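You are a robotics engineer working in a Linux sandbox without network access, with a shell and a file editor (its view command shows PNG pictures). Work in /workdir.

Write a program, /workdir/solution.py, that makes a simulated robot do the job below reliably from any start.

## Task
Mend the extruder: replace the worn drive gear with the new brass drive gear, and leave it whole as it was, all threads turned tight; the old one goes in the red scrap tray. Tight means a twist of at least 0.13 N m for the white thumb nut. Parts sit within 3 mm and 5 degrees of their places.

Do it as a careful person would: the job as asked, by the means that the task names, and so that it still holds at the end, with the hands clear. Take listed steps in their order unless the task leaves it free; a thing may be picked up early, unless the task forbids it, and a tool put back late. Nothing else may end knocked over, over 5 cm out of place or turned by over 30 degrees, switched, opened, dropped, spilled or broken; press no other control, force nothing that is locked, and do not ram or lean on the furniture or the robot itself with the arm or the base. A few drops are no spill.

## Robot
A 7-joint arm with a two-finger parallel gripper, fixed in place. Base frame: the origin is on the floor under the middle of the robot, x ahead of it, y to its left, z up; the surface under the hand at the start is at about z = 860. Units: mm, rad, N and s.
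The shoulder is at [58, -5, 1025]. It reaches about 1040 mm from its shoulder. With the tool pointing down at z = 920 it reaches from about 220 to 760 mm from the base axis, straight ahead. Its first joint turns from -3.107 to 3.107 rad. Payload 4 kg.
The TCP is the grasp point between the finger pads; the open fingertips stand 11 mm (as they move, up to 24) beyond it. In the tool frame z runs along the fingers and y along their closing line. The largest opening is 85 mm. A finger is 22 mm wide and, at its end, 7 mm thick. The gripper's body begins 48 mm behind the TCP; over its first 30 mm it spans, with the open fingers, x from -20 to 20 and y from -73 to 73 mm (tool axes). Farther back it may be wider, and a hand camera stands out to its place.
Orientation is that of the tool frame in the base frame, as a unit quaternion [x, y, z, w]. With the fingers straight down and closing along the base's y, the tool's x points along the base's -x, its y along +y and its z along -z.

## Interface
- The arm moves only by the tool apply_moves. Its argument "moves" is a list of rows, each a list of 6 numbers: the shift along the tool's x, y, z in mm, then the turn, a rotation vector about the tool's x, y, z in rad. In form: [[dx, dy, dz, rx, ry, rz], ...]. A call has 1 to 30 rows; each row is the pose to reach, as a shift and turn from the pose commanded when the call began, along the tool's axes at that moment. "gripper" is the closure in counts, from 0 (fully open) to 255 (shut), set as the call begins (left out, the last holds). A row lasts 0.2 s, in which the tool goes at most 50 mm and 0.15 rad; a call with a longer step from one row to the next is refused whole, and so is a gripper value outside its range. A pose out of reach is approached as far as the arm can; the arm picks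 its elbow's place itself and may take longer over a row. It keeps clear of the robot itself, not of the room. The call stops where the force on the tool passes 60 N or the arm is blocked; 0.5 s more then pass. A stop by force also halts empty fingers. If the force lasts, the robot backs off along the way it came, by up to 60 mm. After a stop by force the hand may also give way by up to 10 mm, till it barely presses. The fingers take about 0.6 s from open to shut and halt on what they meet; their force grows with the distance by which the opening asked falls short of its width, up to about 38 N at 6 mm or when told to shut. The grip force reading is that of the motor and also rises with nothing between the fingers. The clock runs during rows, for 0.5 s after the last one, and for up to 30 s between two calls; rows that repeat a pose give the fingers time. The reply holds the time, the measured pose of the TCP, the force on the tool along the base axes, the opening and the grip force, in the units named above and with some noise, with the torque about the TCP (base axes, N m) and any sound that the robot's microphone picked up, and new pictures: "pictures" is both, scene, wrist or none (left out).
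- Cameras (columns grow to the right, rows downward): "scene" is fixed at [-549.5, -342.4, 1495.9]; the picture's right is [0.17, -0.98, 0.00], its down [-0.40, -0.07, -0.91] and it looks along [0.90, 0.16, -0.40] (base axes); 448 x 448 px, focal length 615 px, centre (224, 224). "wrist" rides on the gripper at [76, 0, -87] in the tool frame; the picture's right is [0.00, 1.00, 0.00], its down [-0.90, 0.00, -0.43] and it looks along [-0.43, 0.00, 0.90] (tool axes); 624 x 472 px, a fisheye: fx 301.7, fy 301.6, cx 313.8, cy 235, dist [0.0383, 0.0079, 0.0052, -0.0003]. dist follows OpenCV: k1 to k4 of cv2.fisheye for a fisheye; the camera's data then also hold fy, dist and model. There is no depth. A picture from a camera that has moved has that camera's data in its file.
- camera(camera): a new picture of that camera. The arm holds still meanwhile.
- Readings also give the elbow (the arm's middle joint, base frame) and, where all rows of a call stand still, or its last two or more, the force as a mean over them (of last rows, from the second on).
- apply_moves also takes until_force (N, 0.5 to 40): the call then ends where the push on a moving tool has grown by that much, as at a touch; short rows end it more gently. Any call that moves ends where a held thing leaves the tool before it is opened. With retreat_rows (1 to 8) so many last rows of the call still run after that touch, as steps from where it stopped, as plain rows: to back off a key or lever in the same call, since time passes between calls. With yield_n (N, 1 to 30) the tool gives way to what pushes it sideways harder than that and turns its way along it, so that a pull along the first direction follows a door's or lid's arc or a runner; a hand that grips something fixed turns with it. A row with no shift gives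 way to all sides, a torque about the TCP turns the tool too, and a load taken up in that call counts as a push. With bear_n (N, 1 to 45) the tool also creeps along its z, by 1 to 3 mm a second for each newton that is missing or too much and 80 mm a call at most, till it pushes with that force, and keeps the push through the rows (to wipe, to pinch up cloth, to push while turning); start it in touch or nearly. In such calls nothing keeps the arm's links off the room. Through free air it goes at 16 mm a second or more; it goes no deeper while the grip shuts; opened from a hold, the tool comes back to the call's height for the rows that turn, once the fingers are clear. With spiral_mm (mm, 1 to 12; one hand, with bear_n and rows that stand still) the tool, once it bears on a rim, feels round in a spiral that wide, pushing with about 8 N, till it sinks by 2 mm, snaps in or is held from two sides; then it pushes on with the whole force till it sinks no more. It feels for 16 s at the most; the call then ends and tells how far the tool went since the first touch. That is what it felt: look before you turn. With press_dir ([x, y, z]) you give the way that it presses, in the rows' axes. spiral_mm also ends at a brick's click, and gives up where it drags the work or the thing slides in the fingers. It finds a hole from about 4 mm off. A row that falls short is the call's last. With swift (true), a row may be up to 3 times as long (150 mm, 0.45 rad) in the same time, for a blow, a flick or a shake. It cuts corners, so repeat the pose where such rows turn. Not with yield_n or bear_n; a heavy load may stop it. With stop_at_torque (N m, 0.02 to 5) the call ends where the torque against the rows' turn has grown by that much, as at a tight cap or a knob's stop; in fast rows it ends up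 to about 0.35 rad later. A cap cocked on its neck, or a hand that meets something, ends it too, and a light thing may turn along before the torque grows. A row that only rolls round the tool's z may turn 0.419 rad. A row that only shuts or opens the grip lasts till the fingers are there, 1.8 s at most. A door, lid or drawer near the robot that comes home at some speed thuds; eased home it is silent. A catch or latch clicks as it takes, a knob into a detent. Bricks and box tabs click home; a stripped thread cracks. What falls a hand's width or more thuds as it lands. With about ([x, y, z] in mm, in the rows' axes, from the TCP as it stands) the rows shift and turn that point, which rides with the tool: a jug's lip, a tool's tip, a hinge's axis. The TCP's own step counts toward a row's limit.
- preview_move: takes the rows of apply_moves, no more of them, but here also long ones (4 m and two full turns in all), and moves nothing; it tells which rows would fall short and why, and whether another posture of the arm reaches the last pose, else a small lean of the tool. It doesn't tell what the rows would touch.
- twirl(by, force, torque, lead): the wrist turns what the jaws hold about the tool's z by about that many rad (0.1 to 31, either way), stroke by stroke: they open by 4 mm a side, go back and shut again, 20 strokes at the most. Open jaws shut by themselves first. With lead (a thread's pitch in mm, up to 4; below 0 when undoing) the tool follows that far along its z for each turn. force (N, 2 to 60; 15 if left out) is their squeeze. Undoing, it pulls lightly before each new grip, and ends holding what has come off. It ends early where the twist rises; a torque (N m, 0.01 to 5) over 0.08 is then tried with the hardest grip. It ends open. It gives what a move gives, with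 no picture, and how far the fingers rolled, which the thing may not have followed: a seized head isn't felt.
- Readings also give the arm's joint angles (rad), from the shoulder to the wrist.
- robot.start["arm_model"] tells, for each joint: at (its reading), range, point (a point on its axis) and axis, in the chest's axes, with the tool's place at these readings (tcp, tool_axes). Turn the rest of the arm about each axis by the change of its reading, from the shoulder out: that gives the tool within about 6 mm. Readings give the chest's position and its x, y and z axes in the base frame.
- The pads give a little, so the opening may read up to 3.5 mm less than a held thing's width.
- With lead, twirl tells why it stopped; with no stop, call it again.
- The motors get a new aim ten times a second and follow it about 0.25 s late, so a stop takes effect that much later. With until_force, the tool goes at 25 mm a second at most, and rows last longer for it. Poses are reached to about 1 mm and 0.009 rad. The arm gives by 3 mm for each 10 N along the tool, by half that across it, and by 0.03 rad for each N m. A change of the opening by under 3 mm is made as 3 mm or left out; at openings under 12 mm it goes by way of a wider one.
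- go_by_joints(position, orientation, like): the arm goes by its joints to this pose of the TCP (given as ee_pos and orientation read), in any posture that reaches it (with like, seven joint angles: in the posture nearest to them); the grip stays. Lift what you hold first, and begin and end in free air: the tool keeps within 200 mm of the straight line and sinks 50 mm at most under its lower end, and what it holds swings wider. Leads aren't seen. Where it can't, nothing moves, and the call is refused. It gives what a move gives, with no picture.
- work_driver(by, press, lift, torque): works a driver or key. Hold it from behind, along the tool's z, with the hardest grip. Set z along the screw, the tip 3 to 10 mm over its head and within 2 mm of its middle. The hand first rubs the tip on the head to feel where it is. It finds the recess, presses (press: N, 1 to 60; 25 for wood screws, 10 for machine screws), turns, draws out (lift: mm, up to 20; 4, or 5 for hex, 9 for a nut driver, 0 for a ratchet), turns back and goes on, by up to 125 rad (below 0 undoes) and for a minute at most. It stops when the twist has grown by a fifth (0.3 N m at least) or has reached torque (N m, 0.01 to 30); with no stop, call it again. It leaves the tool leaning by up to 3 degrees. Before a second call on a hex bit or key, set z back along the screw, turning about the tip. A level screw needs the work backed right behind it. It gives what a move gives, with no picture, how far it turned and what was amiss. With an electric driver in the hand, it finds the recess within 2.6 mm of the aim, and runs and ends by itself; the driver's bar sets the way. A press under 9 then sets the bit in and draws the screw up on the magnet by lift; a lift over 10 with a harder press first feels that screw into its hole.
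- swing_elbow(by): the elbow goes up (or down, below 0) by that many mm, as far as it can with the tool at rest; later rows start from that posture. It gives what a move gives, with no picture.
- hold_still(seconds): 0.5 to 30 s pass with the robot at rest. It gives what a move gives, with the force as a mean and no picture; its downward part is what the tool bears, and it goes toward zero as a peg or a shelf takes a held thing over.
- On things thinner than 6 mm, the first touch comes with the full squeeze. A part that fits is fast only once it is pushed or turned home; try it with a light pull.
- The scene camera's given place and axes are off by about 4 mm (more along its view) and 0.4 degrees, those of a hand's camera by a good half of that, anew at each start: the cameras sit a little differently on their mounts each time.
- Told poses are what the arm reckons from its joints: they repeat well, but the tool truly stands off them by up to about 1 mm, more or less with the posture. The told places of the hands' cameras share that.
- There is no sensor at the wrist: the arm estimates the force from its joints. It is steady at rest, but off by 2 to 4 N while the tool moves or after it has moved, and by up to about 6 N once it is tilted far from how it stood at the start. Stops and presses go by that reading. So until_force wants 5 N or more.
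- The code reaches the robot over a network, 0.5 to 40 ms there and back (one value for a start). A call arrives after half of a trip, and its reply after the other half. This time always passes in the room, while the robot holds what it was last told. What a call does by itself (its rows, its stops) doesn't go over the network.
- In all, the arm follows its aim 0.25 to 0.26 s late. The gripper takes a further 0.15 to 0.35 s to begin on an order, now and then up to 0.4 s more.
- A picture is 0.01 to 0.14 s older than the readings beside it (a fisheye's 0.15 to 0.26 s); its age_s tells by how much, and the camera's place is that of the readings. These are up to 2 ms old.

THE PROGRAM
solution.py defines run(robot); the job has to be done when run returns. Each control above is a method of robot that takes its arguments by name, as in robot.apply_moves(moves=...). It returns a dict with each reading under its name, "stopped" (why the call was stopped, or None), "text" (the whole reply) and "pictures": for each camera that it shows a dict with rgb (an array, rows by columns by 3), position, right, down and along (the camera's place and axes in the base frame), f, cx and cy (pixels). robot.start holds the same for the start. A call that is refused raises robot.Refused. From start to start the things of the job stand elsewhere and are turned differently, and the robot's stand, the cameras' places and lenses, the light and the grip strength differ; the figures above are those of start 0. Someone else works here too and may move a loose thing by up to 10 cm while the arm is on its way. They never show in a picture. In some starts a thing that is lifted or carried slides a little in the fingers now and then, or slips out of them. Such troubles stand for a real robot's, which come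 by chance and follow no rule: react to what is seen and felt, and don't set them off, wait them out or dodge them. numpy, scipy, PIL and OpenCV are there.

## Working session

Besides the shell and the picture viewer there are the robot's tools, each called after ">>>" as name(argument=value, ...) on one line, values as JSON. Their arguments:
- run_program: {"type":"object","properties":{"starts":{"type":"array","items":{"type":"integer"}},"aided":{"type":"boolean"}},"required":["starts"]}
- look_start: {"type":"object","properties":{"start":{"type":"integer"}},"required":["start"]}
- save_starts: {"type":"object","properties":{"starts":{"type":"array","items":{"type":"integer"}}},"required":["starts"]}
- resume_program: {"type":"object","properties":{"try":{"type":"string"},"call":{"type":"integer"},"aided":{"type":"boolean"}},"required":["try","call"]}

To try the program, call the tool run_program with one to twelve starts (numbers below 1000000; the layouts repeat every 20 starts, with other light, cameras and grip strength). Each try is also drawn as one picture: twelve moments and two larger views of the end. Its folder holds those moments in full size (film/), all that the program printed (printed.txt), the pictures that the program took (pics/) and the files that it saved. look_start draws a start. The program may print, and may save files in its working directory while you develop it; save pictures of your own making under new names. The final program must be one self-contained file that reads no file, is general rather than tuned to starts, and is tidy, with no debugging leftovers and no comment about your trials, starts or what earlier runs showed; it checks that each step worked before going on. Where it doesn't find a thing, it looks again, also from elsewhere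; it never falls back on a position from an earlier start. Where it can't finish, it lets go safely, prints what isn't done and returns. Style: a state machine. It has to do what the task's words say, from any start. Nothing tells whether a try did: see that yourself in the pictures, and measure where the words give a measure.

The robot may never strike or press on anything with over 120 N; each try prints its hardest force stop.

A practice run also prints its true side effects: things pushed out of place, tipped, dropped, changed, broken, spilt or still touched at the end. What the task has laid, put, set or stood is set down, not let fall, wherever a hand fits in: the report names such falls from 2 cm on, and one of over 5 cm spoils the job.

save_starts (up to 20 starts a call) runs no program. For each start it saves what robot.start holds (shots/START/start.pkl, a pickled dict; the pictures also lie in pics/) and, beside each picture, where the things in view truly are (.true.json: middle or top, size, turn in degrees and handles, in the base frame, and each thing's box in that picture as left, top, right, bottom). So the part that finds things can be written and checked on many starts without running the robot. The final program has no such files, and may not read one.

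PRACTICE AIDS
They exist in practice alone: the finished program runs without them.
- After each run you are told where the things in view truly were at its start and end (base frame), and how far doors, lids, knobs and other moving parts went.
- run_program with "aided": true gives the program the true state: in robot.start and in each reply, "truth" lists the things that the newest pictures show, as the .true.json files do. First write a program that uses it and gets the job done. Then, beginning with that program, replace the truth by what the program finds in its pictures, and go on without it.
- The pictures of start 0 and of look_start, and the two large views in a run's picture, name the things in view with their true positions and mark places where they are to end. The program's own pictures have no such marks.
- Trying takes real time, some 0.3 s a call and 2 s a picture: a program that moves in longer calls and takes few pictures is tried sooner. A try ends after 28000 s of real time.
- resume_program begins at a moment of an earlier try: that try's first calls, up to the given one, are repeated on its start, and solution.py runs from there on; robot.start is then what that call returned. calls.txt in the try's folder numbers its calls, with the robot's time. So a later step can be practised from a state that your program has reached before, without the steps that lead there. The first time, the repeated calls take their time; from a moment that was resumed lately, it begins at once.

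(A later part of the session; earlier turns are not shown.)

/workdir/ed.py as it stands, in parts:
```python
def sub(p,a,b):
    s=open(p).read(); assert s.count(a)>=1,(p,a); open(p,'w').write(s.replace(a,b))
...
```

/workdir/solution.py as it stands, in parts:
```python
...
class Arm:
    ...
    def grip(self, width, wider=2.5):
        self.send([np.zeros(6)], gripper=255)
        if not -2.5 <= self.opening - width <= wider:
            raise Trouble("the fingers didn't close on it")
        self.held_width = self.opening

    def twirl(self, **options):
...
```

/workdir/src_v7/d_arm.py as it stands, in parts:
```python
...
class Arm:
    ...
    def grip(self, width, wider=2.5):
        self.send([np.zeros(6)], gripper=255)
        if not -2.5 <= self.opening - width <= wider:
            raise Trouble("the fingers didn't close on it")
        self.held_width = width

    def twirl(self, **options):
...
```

View /workdir/runs/035_start8/film.png

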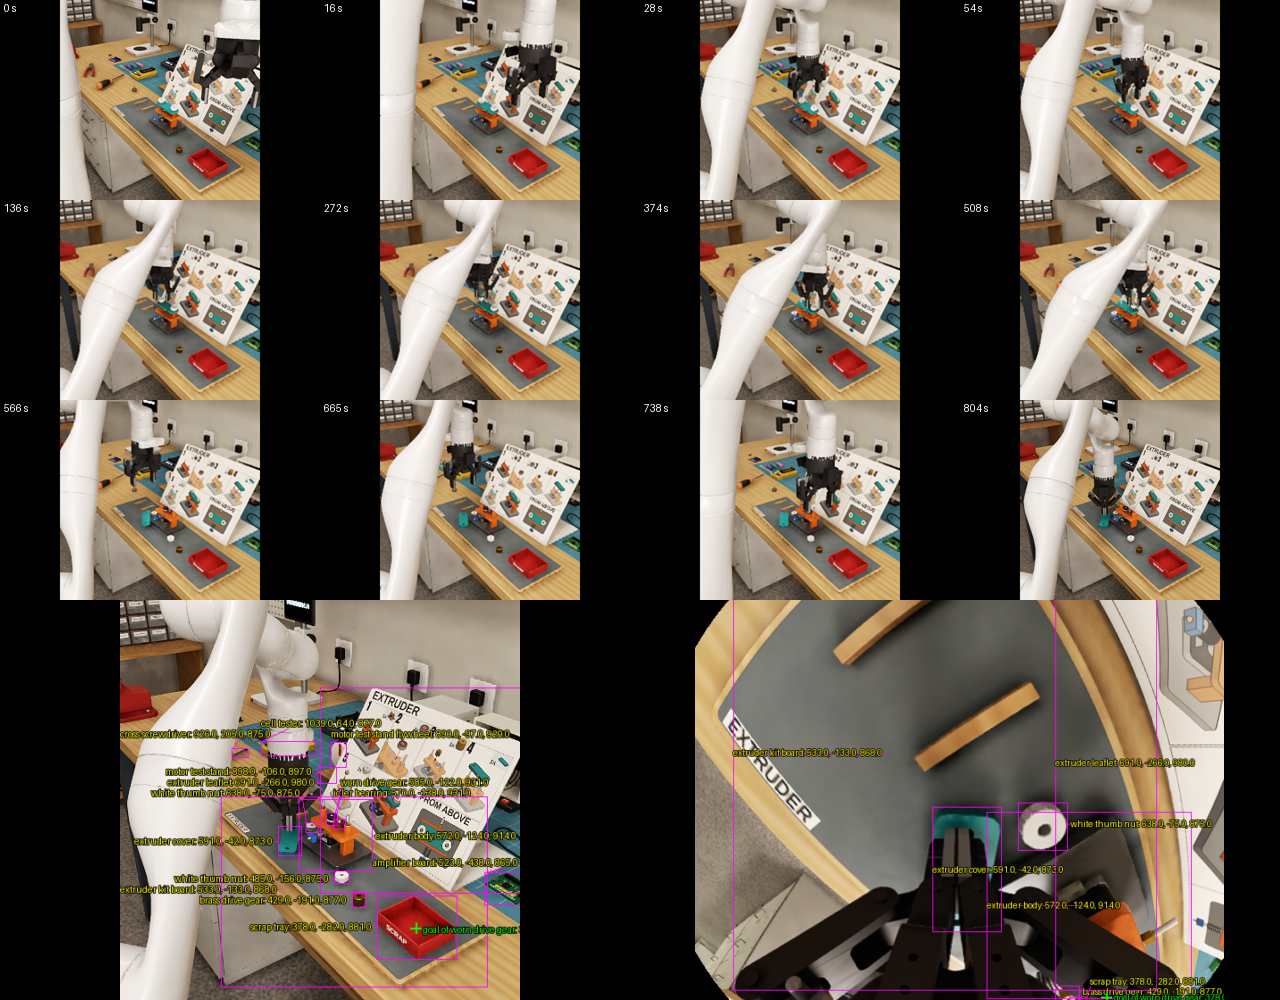

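```bash
cd /workdir && python3 - <<'EOF'
from ed import *
sub(A,'''        self.held_width = self.opening
''','''        self.held_width = width
''')
EOF
./mk.sh && python3 lint.py; md5sum solution.py; cat src/b_vision.py src/c_find.py
```

```text
undefined set()
unused {'_', 'screw_down', 'scrap', 'survey', 'pick_up', 'put_on', 'give_up', 'search', 'turn_up', 'inspect', 'lift_off', 'choose', 'recover', 'unscrew', 'lay_flat', 'calibrate', 'tighten'}
own attrs undefined set()
long [] 1531
b09848ca41e84e4dd88367a518fb81bf  solution.py
# ---------------------------------------------------------------- geometry

UP = np.array([0.0, 0.0, 1.0])
FINGERS_DOWN = Rotation.from_quat([0, 1, 0, 0])


def heading(angle):
    angle = np.asarray(angle, float)
    return np.stack([np.cos(angle), np.sin(angle), np.zeros_like(angle)], -1)


def wrap(angle, period=2 * np.pi):
    return (angle + period / 2) % period - period / 2


def turned(points, yaw):
    c, s = np.cos(yaw), np.sin(yaw)
    return np.asarray(points, float) @ np.array([[c, s, 0], [-s, c, 0], [0, 0, 1]])


def tilted(points, tilt):
    """Points turned about y, so that what was above the origin leans toward x."""
    return Rotation.from_euler("y", tilt).apply(points)


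def outward(pose, points):
    """Points of a thing's own frame in the base frame."""
    return pose[:3] + turned(points, pose[3])


def inward(pose, points):
    """Points of the base frame in a thing's own frame."""
    return turned(np.asarray(points, float) - pose[:3], -pose[3])


def apart(a, b):
    return float(np.hypot(a[0] - b[0], a[1] - b[1]))


def box_distance(points, half_x, half_y):
    """Level distance of points from a rectangle about the origin, below 0 inside it."""
    dx, dy = np.abs(points[..., 0]) - half_x, np.abs(points[..., 1]) - half_y
    return np.hypot(np.maximum(dx, 0), np.maximum(dy, 0)) + np.minimum(np.maximum(dx, dy), 0)


def grid_about(centre, reach, cell):
    steps = np.arange(-round(reach / cell), round(reach / cell) + 1) * cell
    x, y = np.meshgrid(centre[0] + steps, centre[1] + steps)
    return np.stack([x, y, np.full_like(x, centre[2])], -1)


# ---------------------------------------------------------------- the outlines of the parts

# A tone is the way the colour changes from outside an edge to inside it.
ANY = np.zeros(3)
LIGHT = np.full(3, 1 / 3)
TEAL = np.array([-0.8, 0.45, 0.35])
ORANGE = np.array([0.8, -0.2, -0.6])
RED = np.array([0.8, -0.6, -0.2])
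NEAR, FAR, ALL = 1, -1, 0


def ring(radius, x=0.0):
    count = 64 if radius > 6 else 32
    normals = heading(np.arange(count) * 2 * np.pi / count)
    return radius * normals + [x, 0, 0], normals


def rounded(length, width, corner, step=2.0):
    points, normals = [], []
    half = np.array([length / 2 - corner, width / 2 - corner])
    for quarter in range(4):
        yaw = quarter * np.pi / 2
        a, b = half if quarter % 2 == 0 else half[::-1]
        along = np.linspace(-b, b, max(2, int(2 * b / step)))
        side = np.stack([np.full_like(along, a + corner), along, 0 * along], 1)
        arc = heading(np.linspace(0, np.pi / 2, int(1.6 * corner / step) + 2)[1:-1])
        points += [turned(side, yaw), turned(corner * arc + [a, b, 0], yaw)]
        normals += [np.tile(heading(yaw), (len(along), 1)), turned(arc, yaw)]
    return np.vstack(points), np.vstack(normals)


class Shape:
    """Level edges of a thing. Each loop: outline, height, the side that shows it, tone."""

    def __init__(self, *loops):
        counts = [len(loop[0][0]) for loop in loops]
        self.points = np.vstack([loop[0][0] + loop[1] * UP for loop in loops])
        self.normals = np.vstack([loop[0][1] for loop in loops])
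        self.side = np.repeat([loop[2] for loop in loops], counts)
        self.tone = np.repeat([loop[3] for loop in loops], counts, axis=0)

    def seen_from(self, eye):
        """For each bit of edge that shows: its point, its direction, its outward normal, its tone."""
        sight = eye - self.points
        facing = np.sum(sight * self.normals, 1) / np.linalg.norm(sight, axis=1)
        shown = np.where(self.side == NEAR, facing > 0.05, (self.side == ALL) | (facing <= 0.05))
        return np.stack([self.points, np.cross(UP, self.normals), self.normals, self.tone], 1)[shown]


class Drum:
    """Edges of a round part that leans toward -x. Each piece: its radius, where it begins and ends."""

    def __init__(self, degrees, bore, *pieces):
        self.lean, self.pieces = np.radians(degrees), pieces
        rims = [(radius, z) for radius, *ends in pieces for z in ends]
        rims += [(bore, end(z for _, z in rims)) for end in (min, max)]
        self.rims = np.array([(point + z * UP, np.cross(UP, normal), normal)
                              for radius, z in rims for point, normal in zip(*ring(radius))])
        points = tilted(self.rims[:, 0], -self.lean)
        self.middle, self.height = -points[:, 2].max() * UP, np.ptp(points[:, 2])
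        self.hull = points + self.middle

    def seen_from(self, eye):
        sight = tilted(eye - self.middle, self.lean) / np.linalg.norm(eye - self.middle)
        across = np.cross(UP, sight) / np.hypot(sight[0], sight[1])
        bits = np.vstack([self.rims, [(side * r * across + z * UP, UP, side * across) for r, low, high in self.pieces
                                      for z in np.arange(low + 0.5, high) for side in (-1, 1)]])
        rays = bits[:, :1] + np.geomspace(0.5, 24, 16)[:, None] * sight
        out, z = np.hypot(rays[..., 0], rays[..., 1]), rays[..., 2]
        hidden = np.any([(out < r - 0.1) & (low + 0.1 < z) & (z < high - 0.1) for r, low, high in self.pieces], (0, 2))
        points, directions, normals = (tilted(bits[~hidden, k], -self.lean) for k in range(3))
        return np.stack([points + self.middle, directions, normals, 0 * points], 1)


NUT_SHAPE = Shape((ring(11.6), 0, FAR, LIGHT), (ring(11.6), 0, NEAR, ANY),
                  (ring(11.6), -8, NEAR, LIGHT), (ring(3.3), 0, ALL, -LIGHT))
GEAR_SHAPE = Shape((ring(9.8), 0, ALL, ANY), (ring(3.1), 0, ALL, ANY))
GEAR_RIM = Shape((ring(9.8), 0, ALL, ANY))
COVER_SHAPE = Shape((rounded(94, 34, 9), 0, FAR, TEAL), (rounded(94, 34, 9), -7.5, NEAR, TEAL),
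                    (ring(3.5, -STUD_X), 0, ALL, -TEAL), (ring(3.5, STUD_X), 0, ALL, -TEAL))
PLATE_SHAPE = Shape((rounded(94, 46, 6), 0, FAR, ORANGE), (rounded(94, 46, 6), -6.7, NEAR, ORANGE))
TRAY_SHAPE = Shape((rounded(90, 75, 2, 3), 0, FAR, RED), (rounded(90, 75, 2, 3), -24, NEAR, RED))
MAT_SHAPE = Shape((rounded(548, 168, 4, 6), 0, ALL, -ORANGE))


# ---------------------------------------------------------------- pictures

# The median colour of a wide view of the room in plain light.
ROOM_COLOUR = np.array([152.0, 144.0, 133.0])


class View:
    """A picture of the wrist camera, with its colour cast and the camera's mount error taken out."""

    def __init__(self, picture, gains, mount, tcp, turn, opening):
        self.rgb = (picture["rgb"] * gains).astype(np.float32)
        self.told_axes = np.array([picture[k] for k in ("right", "down", "along")], float)
        self.told_place = np.array(picture["position"], float)
        self.focal = np.array([picture["f"], picture["fy"]], float)
        self.centre = np.array([picture["cx"], picture["cy"]], float)
        self.dist = np.array(picture["dist"], float)
        self.tcp, self.turn = tcp, turn
        self.correct(mount)
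        self.mask_hand(opening)

    def correct(self, mount):
        self.axes = Rotation.from_rotvec(mount[3:]).as_matrix() @ self.told_axes
        self.place = self.told_place + mount[:3] @ self.told_axes

    def balance(self):
        """The gains that would give this wide view the room's plain colour; it is never made darker."""
        rgb = self.rgb[self.clear > 0] + 1
        gains = ROOM_COLOUR / np.median(rgb[:, 1]) / np.median(rgb / rgb[:, 1:2], axis=0)
        return gains / min(gains[1], 1.0)

    def project(self, points):
        q = (np.asarray(points, float) - self.place) @ self.axes.T
        off_axis = np.hypot(q[..., 0], q[..., 1]) + 1e-9
        angle = np.minimum(np.arctan2(off_axis, q[..., 2]), 1.6)
        bent = angle * np.polyval([*self.dist[::-1], 1.0], angle * angle)
        return q[..., :2] * (bent / off_axis)[..., None] * self.focal + self.centre

    def mask_hand(self, opening):
        """Mark the pixels that show the room, not the hand or the lens's dark corners."""
        v, u = np.indices(self.rgb.shape[:2])
        self.clear = (np.hypot(u - self.centre[0], v - self.centre[1]) < 1.15 * self.focal[0]).astype(np.uint8)
        self.clear[:2], self.clear[-2:], self.clear[:, :2], self.clear[:, -2:] = 0, 0, 0, 0
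        pad, tip = opening / 2 - 0.8, fingertip(opening) + 0.5
        # Each block runs between two sections: half its width in x, its span in y, its z.
        blocks = [((12, pad, pad + 9.5, tip), (12, pad, pad + 9.5, tip - 38)),
                  ((9, pad + 4, pad + 11, tip - 10), (14, pad + 2, pad + 24, tip - 42)),
                  ((20, pad + 1, pad + 14, tip - 48), (20, 7, 22, -75)),
                  ((14, pad + 8, pad + 32, tip - 44), (14, 35, 78, -65)),
                  ((14, 0, 28, -47), (30, 0, 45, -85))]
        for block in blocks:
            for side in (-1, 1):
                corners = [(x, side * y, z) for half, y0, y1, z in np.linspace(*block, 5)
                           for x in (-half, half) for y in (y0, y1)]
                self.clear = self.without(self.tcp + self.turn.apply(corners)).clear

    def silhouette(self, points):
        """The pixels that a solid round these points hides."""
        hull = cv2.convexHull(np.round(self.project(points)).astype(np.int32))
        return cv2.fillConvexPoly(np.zeros_like(self.clear), hull, 1)

    def without(self, points):
        """This view, less what a solid round these points hides."""
        view = copy(self)
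        view.clear = self.clear & (1 - cv2.dilate(self.silhouette(points), None))
        return view

    def colours_about(self, points):
        """The colours on a solid round these points, and those in a band round it."""
        solid = self.silhouette(points)
        off = cv2.distanceTransform(1 - solid, cv2.DIST_L2, 3) / np.sqrt(solid.sum() + 1)
        return self.rgb[(solid & self.clear) > 0], self.rgb[(0.08 < off) & (off < 0.35) & (self.clear > 0)]

    def sample(self, pixels, image=None, mode=cv2.INTER_CUBIC):
        pixels = np.asarray(pixels, np.float32)
        grid = pixels.reshape(-1, pixels.shape[-2], 2)
        values = cv2.remap(self.rgb if image is None else image, grid, None, mode)
        return values.reshape(pixels.shape[:-1] + values.shape[2:])

    def shows(self, points):
        return self.sample(self.project(points), self.clear, cv2.INTER_NEAREST) > 0

    def colours(self, points):
        return self.sample(self.project(points))

    def edges(self, points, directions, normals, tones, reach):
        """The strongest edge within reach pixels of each point: its pixel, normal and weight."""
        pixels = self.project(points)
        tangent = self.project(points + 0.1 * directions) - pixels
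        across = np.stack([tangent[:, 1], -tangent[:, 0]], 1)
        across /= np.linalg.norm(across, axis=1)[:, None]
        across *= np.sign(np.sum(across * (self.project(points + 0.1 * normals) - pixels), 1))[:, None]
        steps = np.arange(-reach - 1, reach + 1.01, 0.25)
        profile = self.sample(pixels[:, None] + steps[None, :, None] * across[:, None])
        change = profile[:, :-8] - profile[:, 8:]
        strength = np.where(tones.any(1)[:, None], np.sum(change * tones[:, None], 2),
                            np.sqrt(np.mean(change ** 2, 2)))
        peak = np.argmax(strength[:, 1:-1], 1) + 1
        before, at, after = (strength[np.arange(len(peak)), peak + k] for k in (-1, 0, 1))
        between = np.clip(0.5 * (before - after) / np.minimum(before - 2 * at + after, -1e-6), -1, 1)
        found = pixels + (steps[4:-4][peak] + 0.25 * between)[:, None] * across
        return found, across, np.clip(at / 24, 0, 1) * ((at >= before) & (at >= after) & (at > 4))


class Match:
    """The edges of a picture that go with a shape at a pose."""

    def __init__(self, view, shape, pose, reach):
        bits = shape.seen_from(inward(pose, view.place))
        shown = view.shows(outward(pose, bits[:, 0]))
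        self.view, self.in_sight = view, shown.mean()
        self.points, directions, normals, tones = np.swapaxes(bits[shown], 0, 1)
        if shown.any():
            self.found, self.across, self.weight = view.edges(
                outward(pose, self.points), turned(directions, pose[3]), turned(normals, pose[3]), tones, reach)
        else:
            self.found, self.across, self.weight = np.zeros((0, 2)), np.zeros((0, 2)), np.zeros(0)

    def misfit(self, pose):
        return np.sum((self.view.project(outward(pose, self.points)) - self.found) * self.across, 1)

    def agrees(self, pose):
        return (self.weight > 0.25) & (np.abs(self.misfit(pose)) < 0.9)


# The ways in which a fit may move a pose.
SLIDING = np.array([[1, 0, 0, 0], [0, 1, 0, 0.0]])
TURNING = np.array([[1, 0, 0, 0], [0, 1, 0, 0], [0, 0, 0, 0.025]])


def fit(views, shape, pose, ways=TURNING, first_reach=8):
    """Move a pose till the shape lies on the pictures' edges; also gives the share that agrees."""
    pose = np.array(pose, float)
    for reach in [reach for reach in (12, 8, 5, 3, 2, 1.5) if reach <= first_reach]:
        matches = [Match(view, shape, pose, reach) for view in views]
        if sum(m.in_sight for m in matches) < 0.25:
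            return pose, 0.0

        def misfit(x):
            return np.concatenate([m.weight * m.misfit(pose + x @ ways) for m in matches] + [0.02 * x])

        pose = pose + least_squares(misfit, np.zeros(len(ways)), loss="cauchy", f_scale=0.25 * reach).x @ ways
    return pose, float(np.mean(np.concatenate([m.agrees(pose) for m in matches])))


def best_fit(views, shape, starts, ways):
    """The best of the fits from several poses, each tried with a wide and a narrow search for edges."""
    return max((fit(views, shape, start, ways, reach) for start in starts for reach in (12, 5)), key=lambda f: f[1])


def solve_mount(views, body):
    """The camera's mount error and the extruder's pose, from views all round the closed extruder."""
    shapes = (NUT_SHAPE, NUT_SHAPE, COVER_SHAPE)

    def poses(x):
        now = body + [x[6], x[7], 0, x[8]]
        nuts = [np.r_[outward(now, [side * STUD_X, 0, NUT_TOP - PLATE_TOP]), 0] for side in (-1, 1)]
        return nuts + [now + [x[9], x[10], COVER_TOP - PLATE_TOP, x[11]]]

    def misfit(x, spread):
        for view in views:
            view.correct(x[:6])
        now = poses(x)
        errors = np.concatenate([m.weight * m.misfit(now[k]) for k, m in matches])
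        return np.r_[np.sign(errors) * spread * np.sqrt(np.log1p((errors / spread) ** 2)), priors * x / scale]

    scale = np.array([2.5, 2.5, 2.5, 0.005, 0.005, 0.005, 1, 1, 0.02, 1, 1, 0.02])
    priors = np.array([1, 1, 1, 3, 3, 3, 0, 0, 0, 1, 1, 1.0])
    x = np.zeros(12)
    for view in views:
        view.correct(x[:6])
    for reach in (10, 7, 5, 3, 2, 2):
        matches = [(k, Match(view, shapes[k], pose, reach)) for view in views for k, pose in enumerate(poses(x))]
        x = least_squares(misfit, x, args=(0.25 * reach,), x_scale=scale).x
        misfit(x, 1.0)
    share = np.mean(np.concatenate([m.agrees(poses(x)[k]) for k, m in matches]))
    return x[:6], body + [x[6], x[7], 0, x[8]], float(share)


def fingertip(opening):
    """How far the fingertips stand beyond the TCP."""
    return float(np.sqrt(57.0 ** 2 - (opening / 2 - 5.5) ** 2) - 33.0)


def hexagon_yaw(view, pose):
    """Direction of a corner of a gear's dark hexagonal bore."""
    angles = np.arange(120) * np.pi / 60
    points = pose[:3] + np.linspace(2.6, 3.6, 6)[:, None, None] * heading(angles)
    light = view.colours(points).mean(axis=(0, 2))
    return float(np.angle(np.mean(-light * np.exp(6j * angles))) / 6)


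def tooth_yaw(view, pose):
    """Direction of the teeth of a gear that lies on its side."""
    light = view.colours(grid_about(pose - [0, 0, 1, 0], 4.5, 0.5)).mean(2)
    slope_y, slope_x = np.gradient(light)
    return float(np.angle(np.sum((slope_x + 1j * slope_y) ** 2)) / 2 + np.pi / 2)


# ---------------------------------------------------------------- finding things

def ramp(value, low, high):
    return np.clip((value - low) / (high - low), 0, 1)


def tealness(r, g, b):
    return ramp((np.minimum(g, 1.2 * b) - r) / g, 0.2, 0.45)


def matness(r, g, b):
    """Neither the bench's wood nor its blue cutting pad."""
    return (1 - ramp((r - b) / r, 0.04, 0.2) * (1 - ramp((r - g) / r, 0.28, 0.42))) * (1 - tealness(r, g, b))


def orangeness(r, g, b):
    return ramp((r - g) / r, 0.2, 0.35) * ramp((g - b) / g, 0.2, 0.4)


def redness(r, g, b):
    return ramp((r - g) / r, 0.35, 0.55) * (1 - ramp((g - b) / r, 0.12, 0.22))


def brassiness(r, g, b):
    return ramp((g - b) / g, 0.15, 0.42) * (1 - ramp((r - g) / r, 0.33, 0.45))


def whiteness(r, g, b):
    return np.log(np.minimum(np.minimum(r, g), b))


def darkness(r, g, b):
    return -np.log(np.maximum(np.maximum(r, g), b))


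def tint_of(tint, colours):
    return tint(*np.moveaxis(np.maximum(colours, 0) + 4, -1, 0))


class Kind:
    """How a thing looks: its edges, its size, and a tint that is stronger on it than round it.

    It counts as found where least_share of its edges show, and the tint on at least tinted per cent of it;
    the rest may be in glare or shade. A part is held with its top at depth under the TCP.
    """
    lean, tinted = 0.0, 20

    def __init__(self, shape, length, width, corner, height, tint, contrast, least_share=0.55, depth=0.0):
        self.shape, self.length, self.width, self.corner, self.height = shape, length, width, corner, height
        self.tint = self.mark = tint
        self.contrast, self.least_share, self.depth = contrast, least_share, depth
        self.round = length == width
        self.ways = SLIDING if self.round else TURNING
        self.cell = float(np.clip(width / 20, 1.5, 4))
        outline = rounded(length + 2, width + 2, corner + 1, 6)[0]
        self.hull = np.vstack([outline, outline - height * UP])
        self.starts = np.vstack([np.zeros(4), 4 * SLIDING, -4 * SLIDING]) if self.round else np.zeros((1, 4))

    def distance(self, points):
        return box_distance(points, self.length / 2 - self.corner, self.width / 2 - self.corner) - self.corner

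    def zones(self, yaw):
        """Two masks of cells: the thing's top face, and a band round it."""
        band = 4 * self.cell
        cells = grid_about((0, 0, 0), np.hypot(self.length, self.width) / 2 + band, self.cell)
        distance = self.distance(turned(cells, -yaw))
        bore = self.round & (distance < 4 - self.corner)
        return (distance < -0.5) & ~bore, (distance > 1) & (distance < band)

    def salience(self, views, pose):
        """How much stronger the tint is on the thing than round it."""
        on, about = (np.vstack(c) for c in zip(*(view.colours_about(outward(pose, self.hull)) for view in views)))
        if min(len(on), len(about)) < 30:
            return 0.0
        return np.percentile(tint_of(self.tint, on), 100 - self.tinted) - np.percentile(tint_of(self.tint, about), 60)

    def measure(self, views, guess, least_share=0.5):
        """The exact pose of such a thing at about a pose, or None, and its share."""
        pose, share = best_fit(views, self.shape, guess + self.starts, self.ways)
        return (pose, share) if share > least_share and self.salience(views, pose) > self.contrast else (None, 0.0)

    def gauge(self, view, pose, heights, shape=None):
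        """The pose of such a thing that is about one of these heights over a pose, and its share."""
        ways = np.vstack([[0, 0, 1, 0], [*view.axes[0, :2], 0, 0], self.ways[2:]])
        return best_fit([view], shape or self.shape, pose + np.outer(heights, [0, 0, 1, 0]), ways)

    def guesses(self, views, centre, reach, allowed=None, count=1):
        """Poses at the height of centre where the thing's mark has its outline, best first."""
        tops = grid_about(centre, reach, self.cell)
        points = tops - self.height / 2 * UP
        shown = np.array([view.shows(points) for view in views], np.float32)
        seen = shown.max(0)
        tints = np.array([tint_of(self.mark, view.colours(points)) for view in views])
        tint = np.sum(shown * tints, 0) / np.maximum(shown.sum(0), 1)
        best, best_yaw = np.full(seen.shape, -9.0), np.zeros(seen.shape)
        for yaw in [0.0] if self.round else np.arange(0, np.pi, 5 * self.cell / max(self.length, self.width)):
            means = []
            for zone in self.zones(yaw):
                kernel = zone.astype(np.float32) / zone.sum()
                share = cv2.filter2D(seen, -1, kernel, borderType=cv2.BORDER_CONSTANT)
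                total = cv2.filter2D(tint.astype(np.float32), -1, kernel, borderType=cv2.BORDER_CONSTANT)
                means.append(np.where(share > 0.55, total / np.maximum(share, 0.1), np.nan))
            score = np.nan_to_num(means[0] - means[1], nan=-9.0)
            best_yaw[score > best] = yaw
            best = np.maximum(best, score)
        peaks = (best == ndimage.maximum_filter(best, int(0.6 * self.width / self.cell))) & (best > self.contrast / 2)
        poses = np.c_[tops[peaks], best_yaw[peaks]][np.argsort(-best[peaks])]
        return list(poses[allowed(poses[:, :3])] if allowed else poses)[:count]

    def find(self, views, near, reach, allowed):
        """The pose of such a thing within reach of a pose, at its height and turned most like it, and its share."""
        peaks = self.guesses(views, near, reach + max(self.length, self.width), allowed, 30)
        guesses = [near] if allowed(near[None, :3])[0] else []
        guesses += [peak for peak in peaks if self.salience(views, peak) > 0.7 * self.contrast][:3 if self.lean else 5]
        found = [self.measure(views, guess, self.least_share) for guess in guesses]
        found = [(pose, share) for pose, share in found if share and allowed(pose[None, :3])[0]]
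        if not found:
            return None, 0.0
        pose, share = max(found, key=lambda f: f[1] - apart(f[0], near) / 300)
        if not self.lean:
            pose[3] = near[3] + wrap(pose[3] - near[3], np.pi)
        return pose, share


class Fallen(Kind):
    """How a round part looks that has fallen over. It is held by its middle, with the fingers off the floor."""

    def __init__(self, drum, length, width, tint, least_share=0.6, mark=None, tinted=20):
        depth = max(drum.middle[2] + 18.5, 26 - drum.height)
        super().__init__(drum, length, width, min(length, width) / 2, drum.height, tint, 0.5, least_share, depth)
        self.lean, self.hull, self.mark, self.tinted = drum.lean, drum.hull, mark or tint, tinted
        if not self.round:
            self.starts = np.outer(np.arange(8) * np.pi / 4, [0, 0, 0, 1])

    def salience(self, views, pose):
        in_full_view = any(view.shows(outward(pose, self.hull)).mean() > 0.85 for view in views)
        return super().salience(views, pose) if in_full_view else 0.0


MAT = Kind(MAT_SHAPE, 548, 168, 4, 0, matness, 0.9)
TRAY = Kind(TRAY_SHAPE, 90, 75, 2, 24, redness, 0.5)
PLATE = Kind(PLATE_SHAPE, 94, 46, 6, 8, orangeness, 0.5)
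COVER = Kind(COVER_SHAPE, 94, 34, 9, 8, tealness, 0.35, depth=16.0)
NUT = Kind(NUT_SHAPE, 23, 23, 11.5, 13, whiteness, 0.15, least_share=0.74, depth=14.5)
BRASS_GEAR = Kind(GEAR_SHAPE, 20, 20, 10, 16, brassiness, 0.2, least_share=0.68, depth=11.0)
WORN_GEAR = Kind(GEAR_SHAPE, 20, 20, 10, 16, darkness, 0.2, least_share=0.7, depth=11.5)
FALLEN_NUTS = [Fallen(Drum(degrees, 3.3, (11.6, -4, 4), (7, -9, -4)), length, 23, whiteness)
               for degrees, length in ((27, 22), (47, 19), (90, 10), (180, 23))]
FALLEN_BRASS_GEAR = Fallen(Drum(90, 3.1, (9.6, -7.7, 7.7)), 16, 20, brassiness, least_share=0.45, tinted=65)
# On its side, the worn gear is spotted by the bright groove round its middle.
FALLEN_WORN_GEAR = Fallen(Drum(90, 3.1, (9.8, -8, 8), (9.9, -2, 2)), 6, 20, darkness, mark=whiteness)

COVER_SOLID = np.vstack([rounded(94, 34, 9, 4)[0] + z * UP for z in (-4, 4)])


def extents(pixels):
    """How far these pixels reach in each direction of the picture."""
    return np.max(pixels @ heading(np.arange(48) * np.pi / 24)[:, :2].T, axis=0)


def slanted_cover(views, guess):
    """The middle and the turn of a cover that lies any way at about a pose, by its teal outline; else None."""
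    outlines = []
    for view in views:
        teal = (tint_of(tealness, view.rgb) > 0.25) & (view.rgb[..., 2] < 1.2 * view.rgb[..., 1]) & (view.clear > 0)
        labels = ndimage.label(ndimage.binary_opening(teal, iterations=2))[0]
        patch = np.isin(labels, labels[view.silhouette(outward(guess, COVER.hull)) > 0]) & (labels > 0)
        if patch.any():
            outlines.append((view, extents(np.argwhere(patch)[:, ::-1])))
    if len(outlines) < 2:
        return None

    def misfit(x):
        points, blur = x[:3] + Rotation.from_euler("ZYX", x[3:6]).apply(COVER_SOLID), x[6]
        return np.concatenate([extents(view.project(points)) + blur - seen for view, seen in outlines] + [[blur]])

    best = min((least_squares(misfit, [*guess, pitch, roll, 0], loss="cauchy", x_scale=[1, 1, 1, 0.03, 0.03, 0.06, 1])
                for pitch, roll in product((-0.6, 0, 0.6), (-1, 0, 1))), key=lambda result: result.cost)
    return (best.x[:3], Rotation.from_euler("ZYX", best.x[3:6])) if np.median(np.abs(best.fun)) < 2 else None
```

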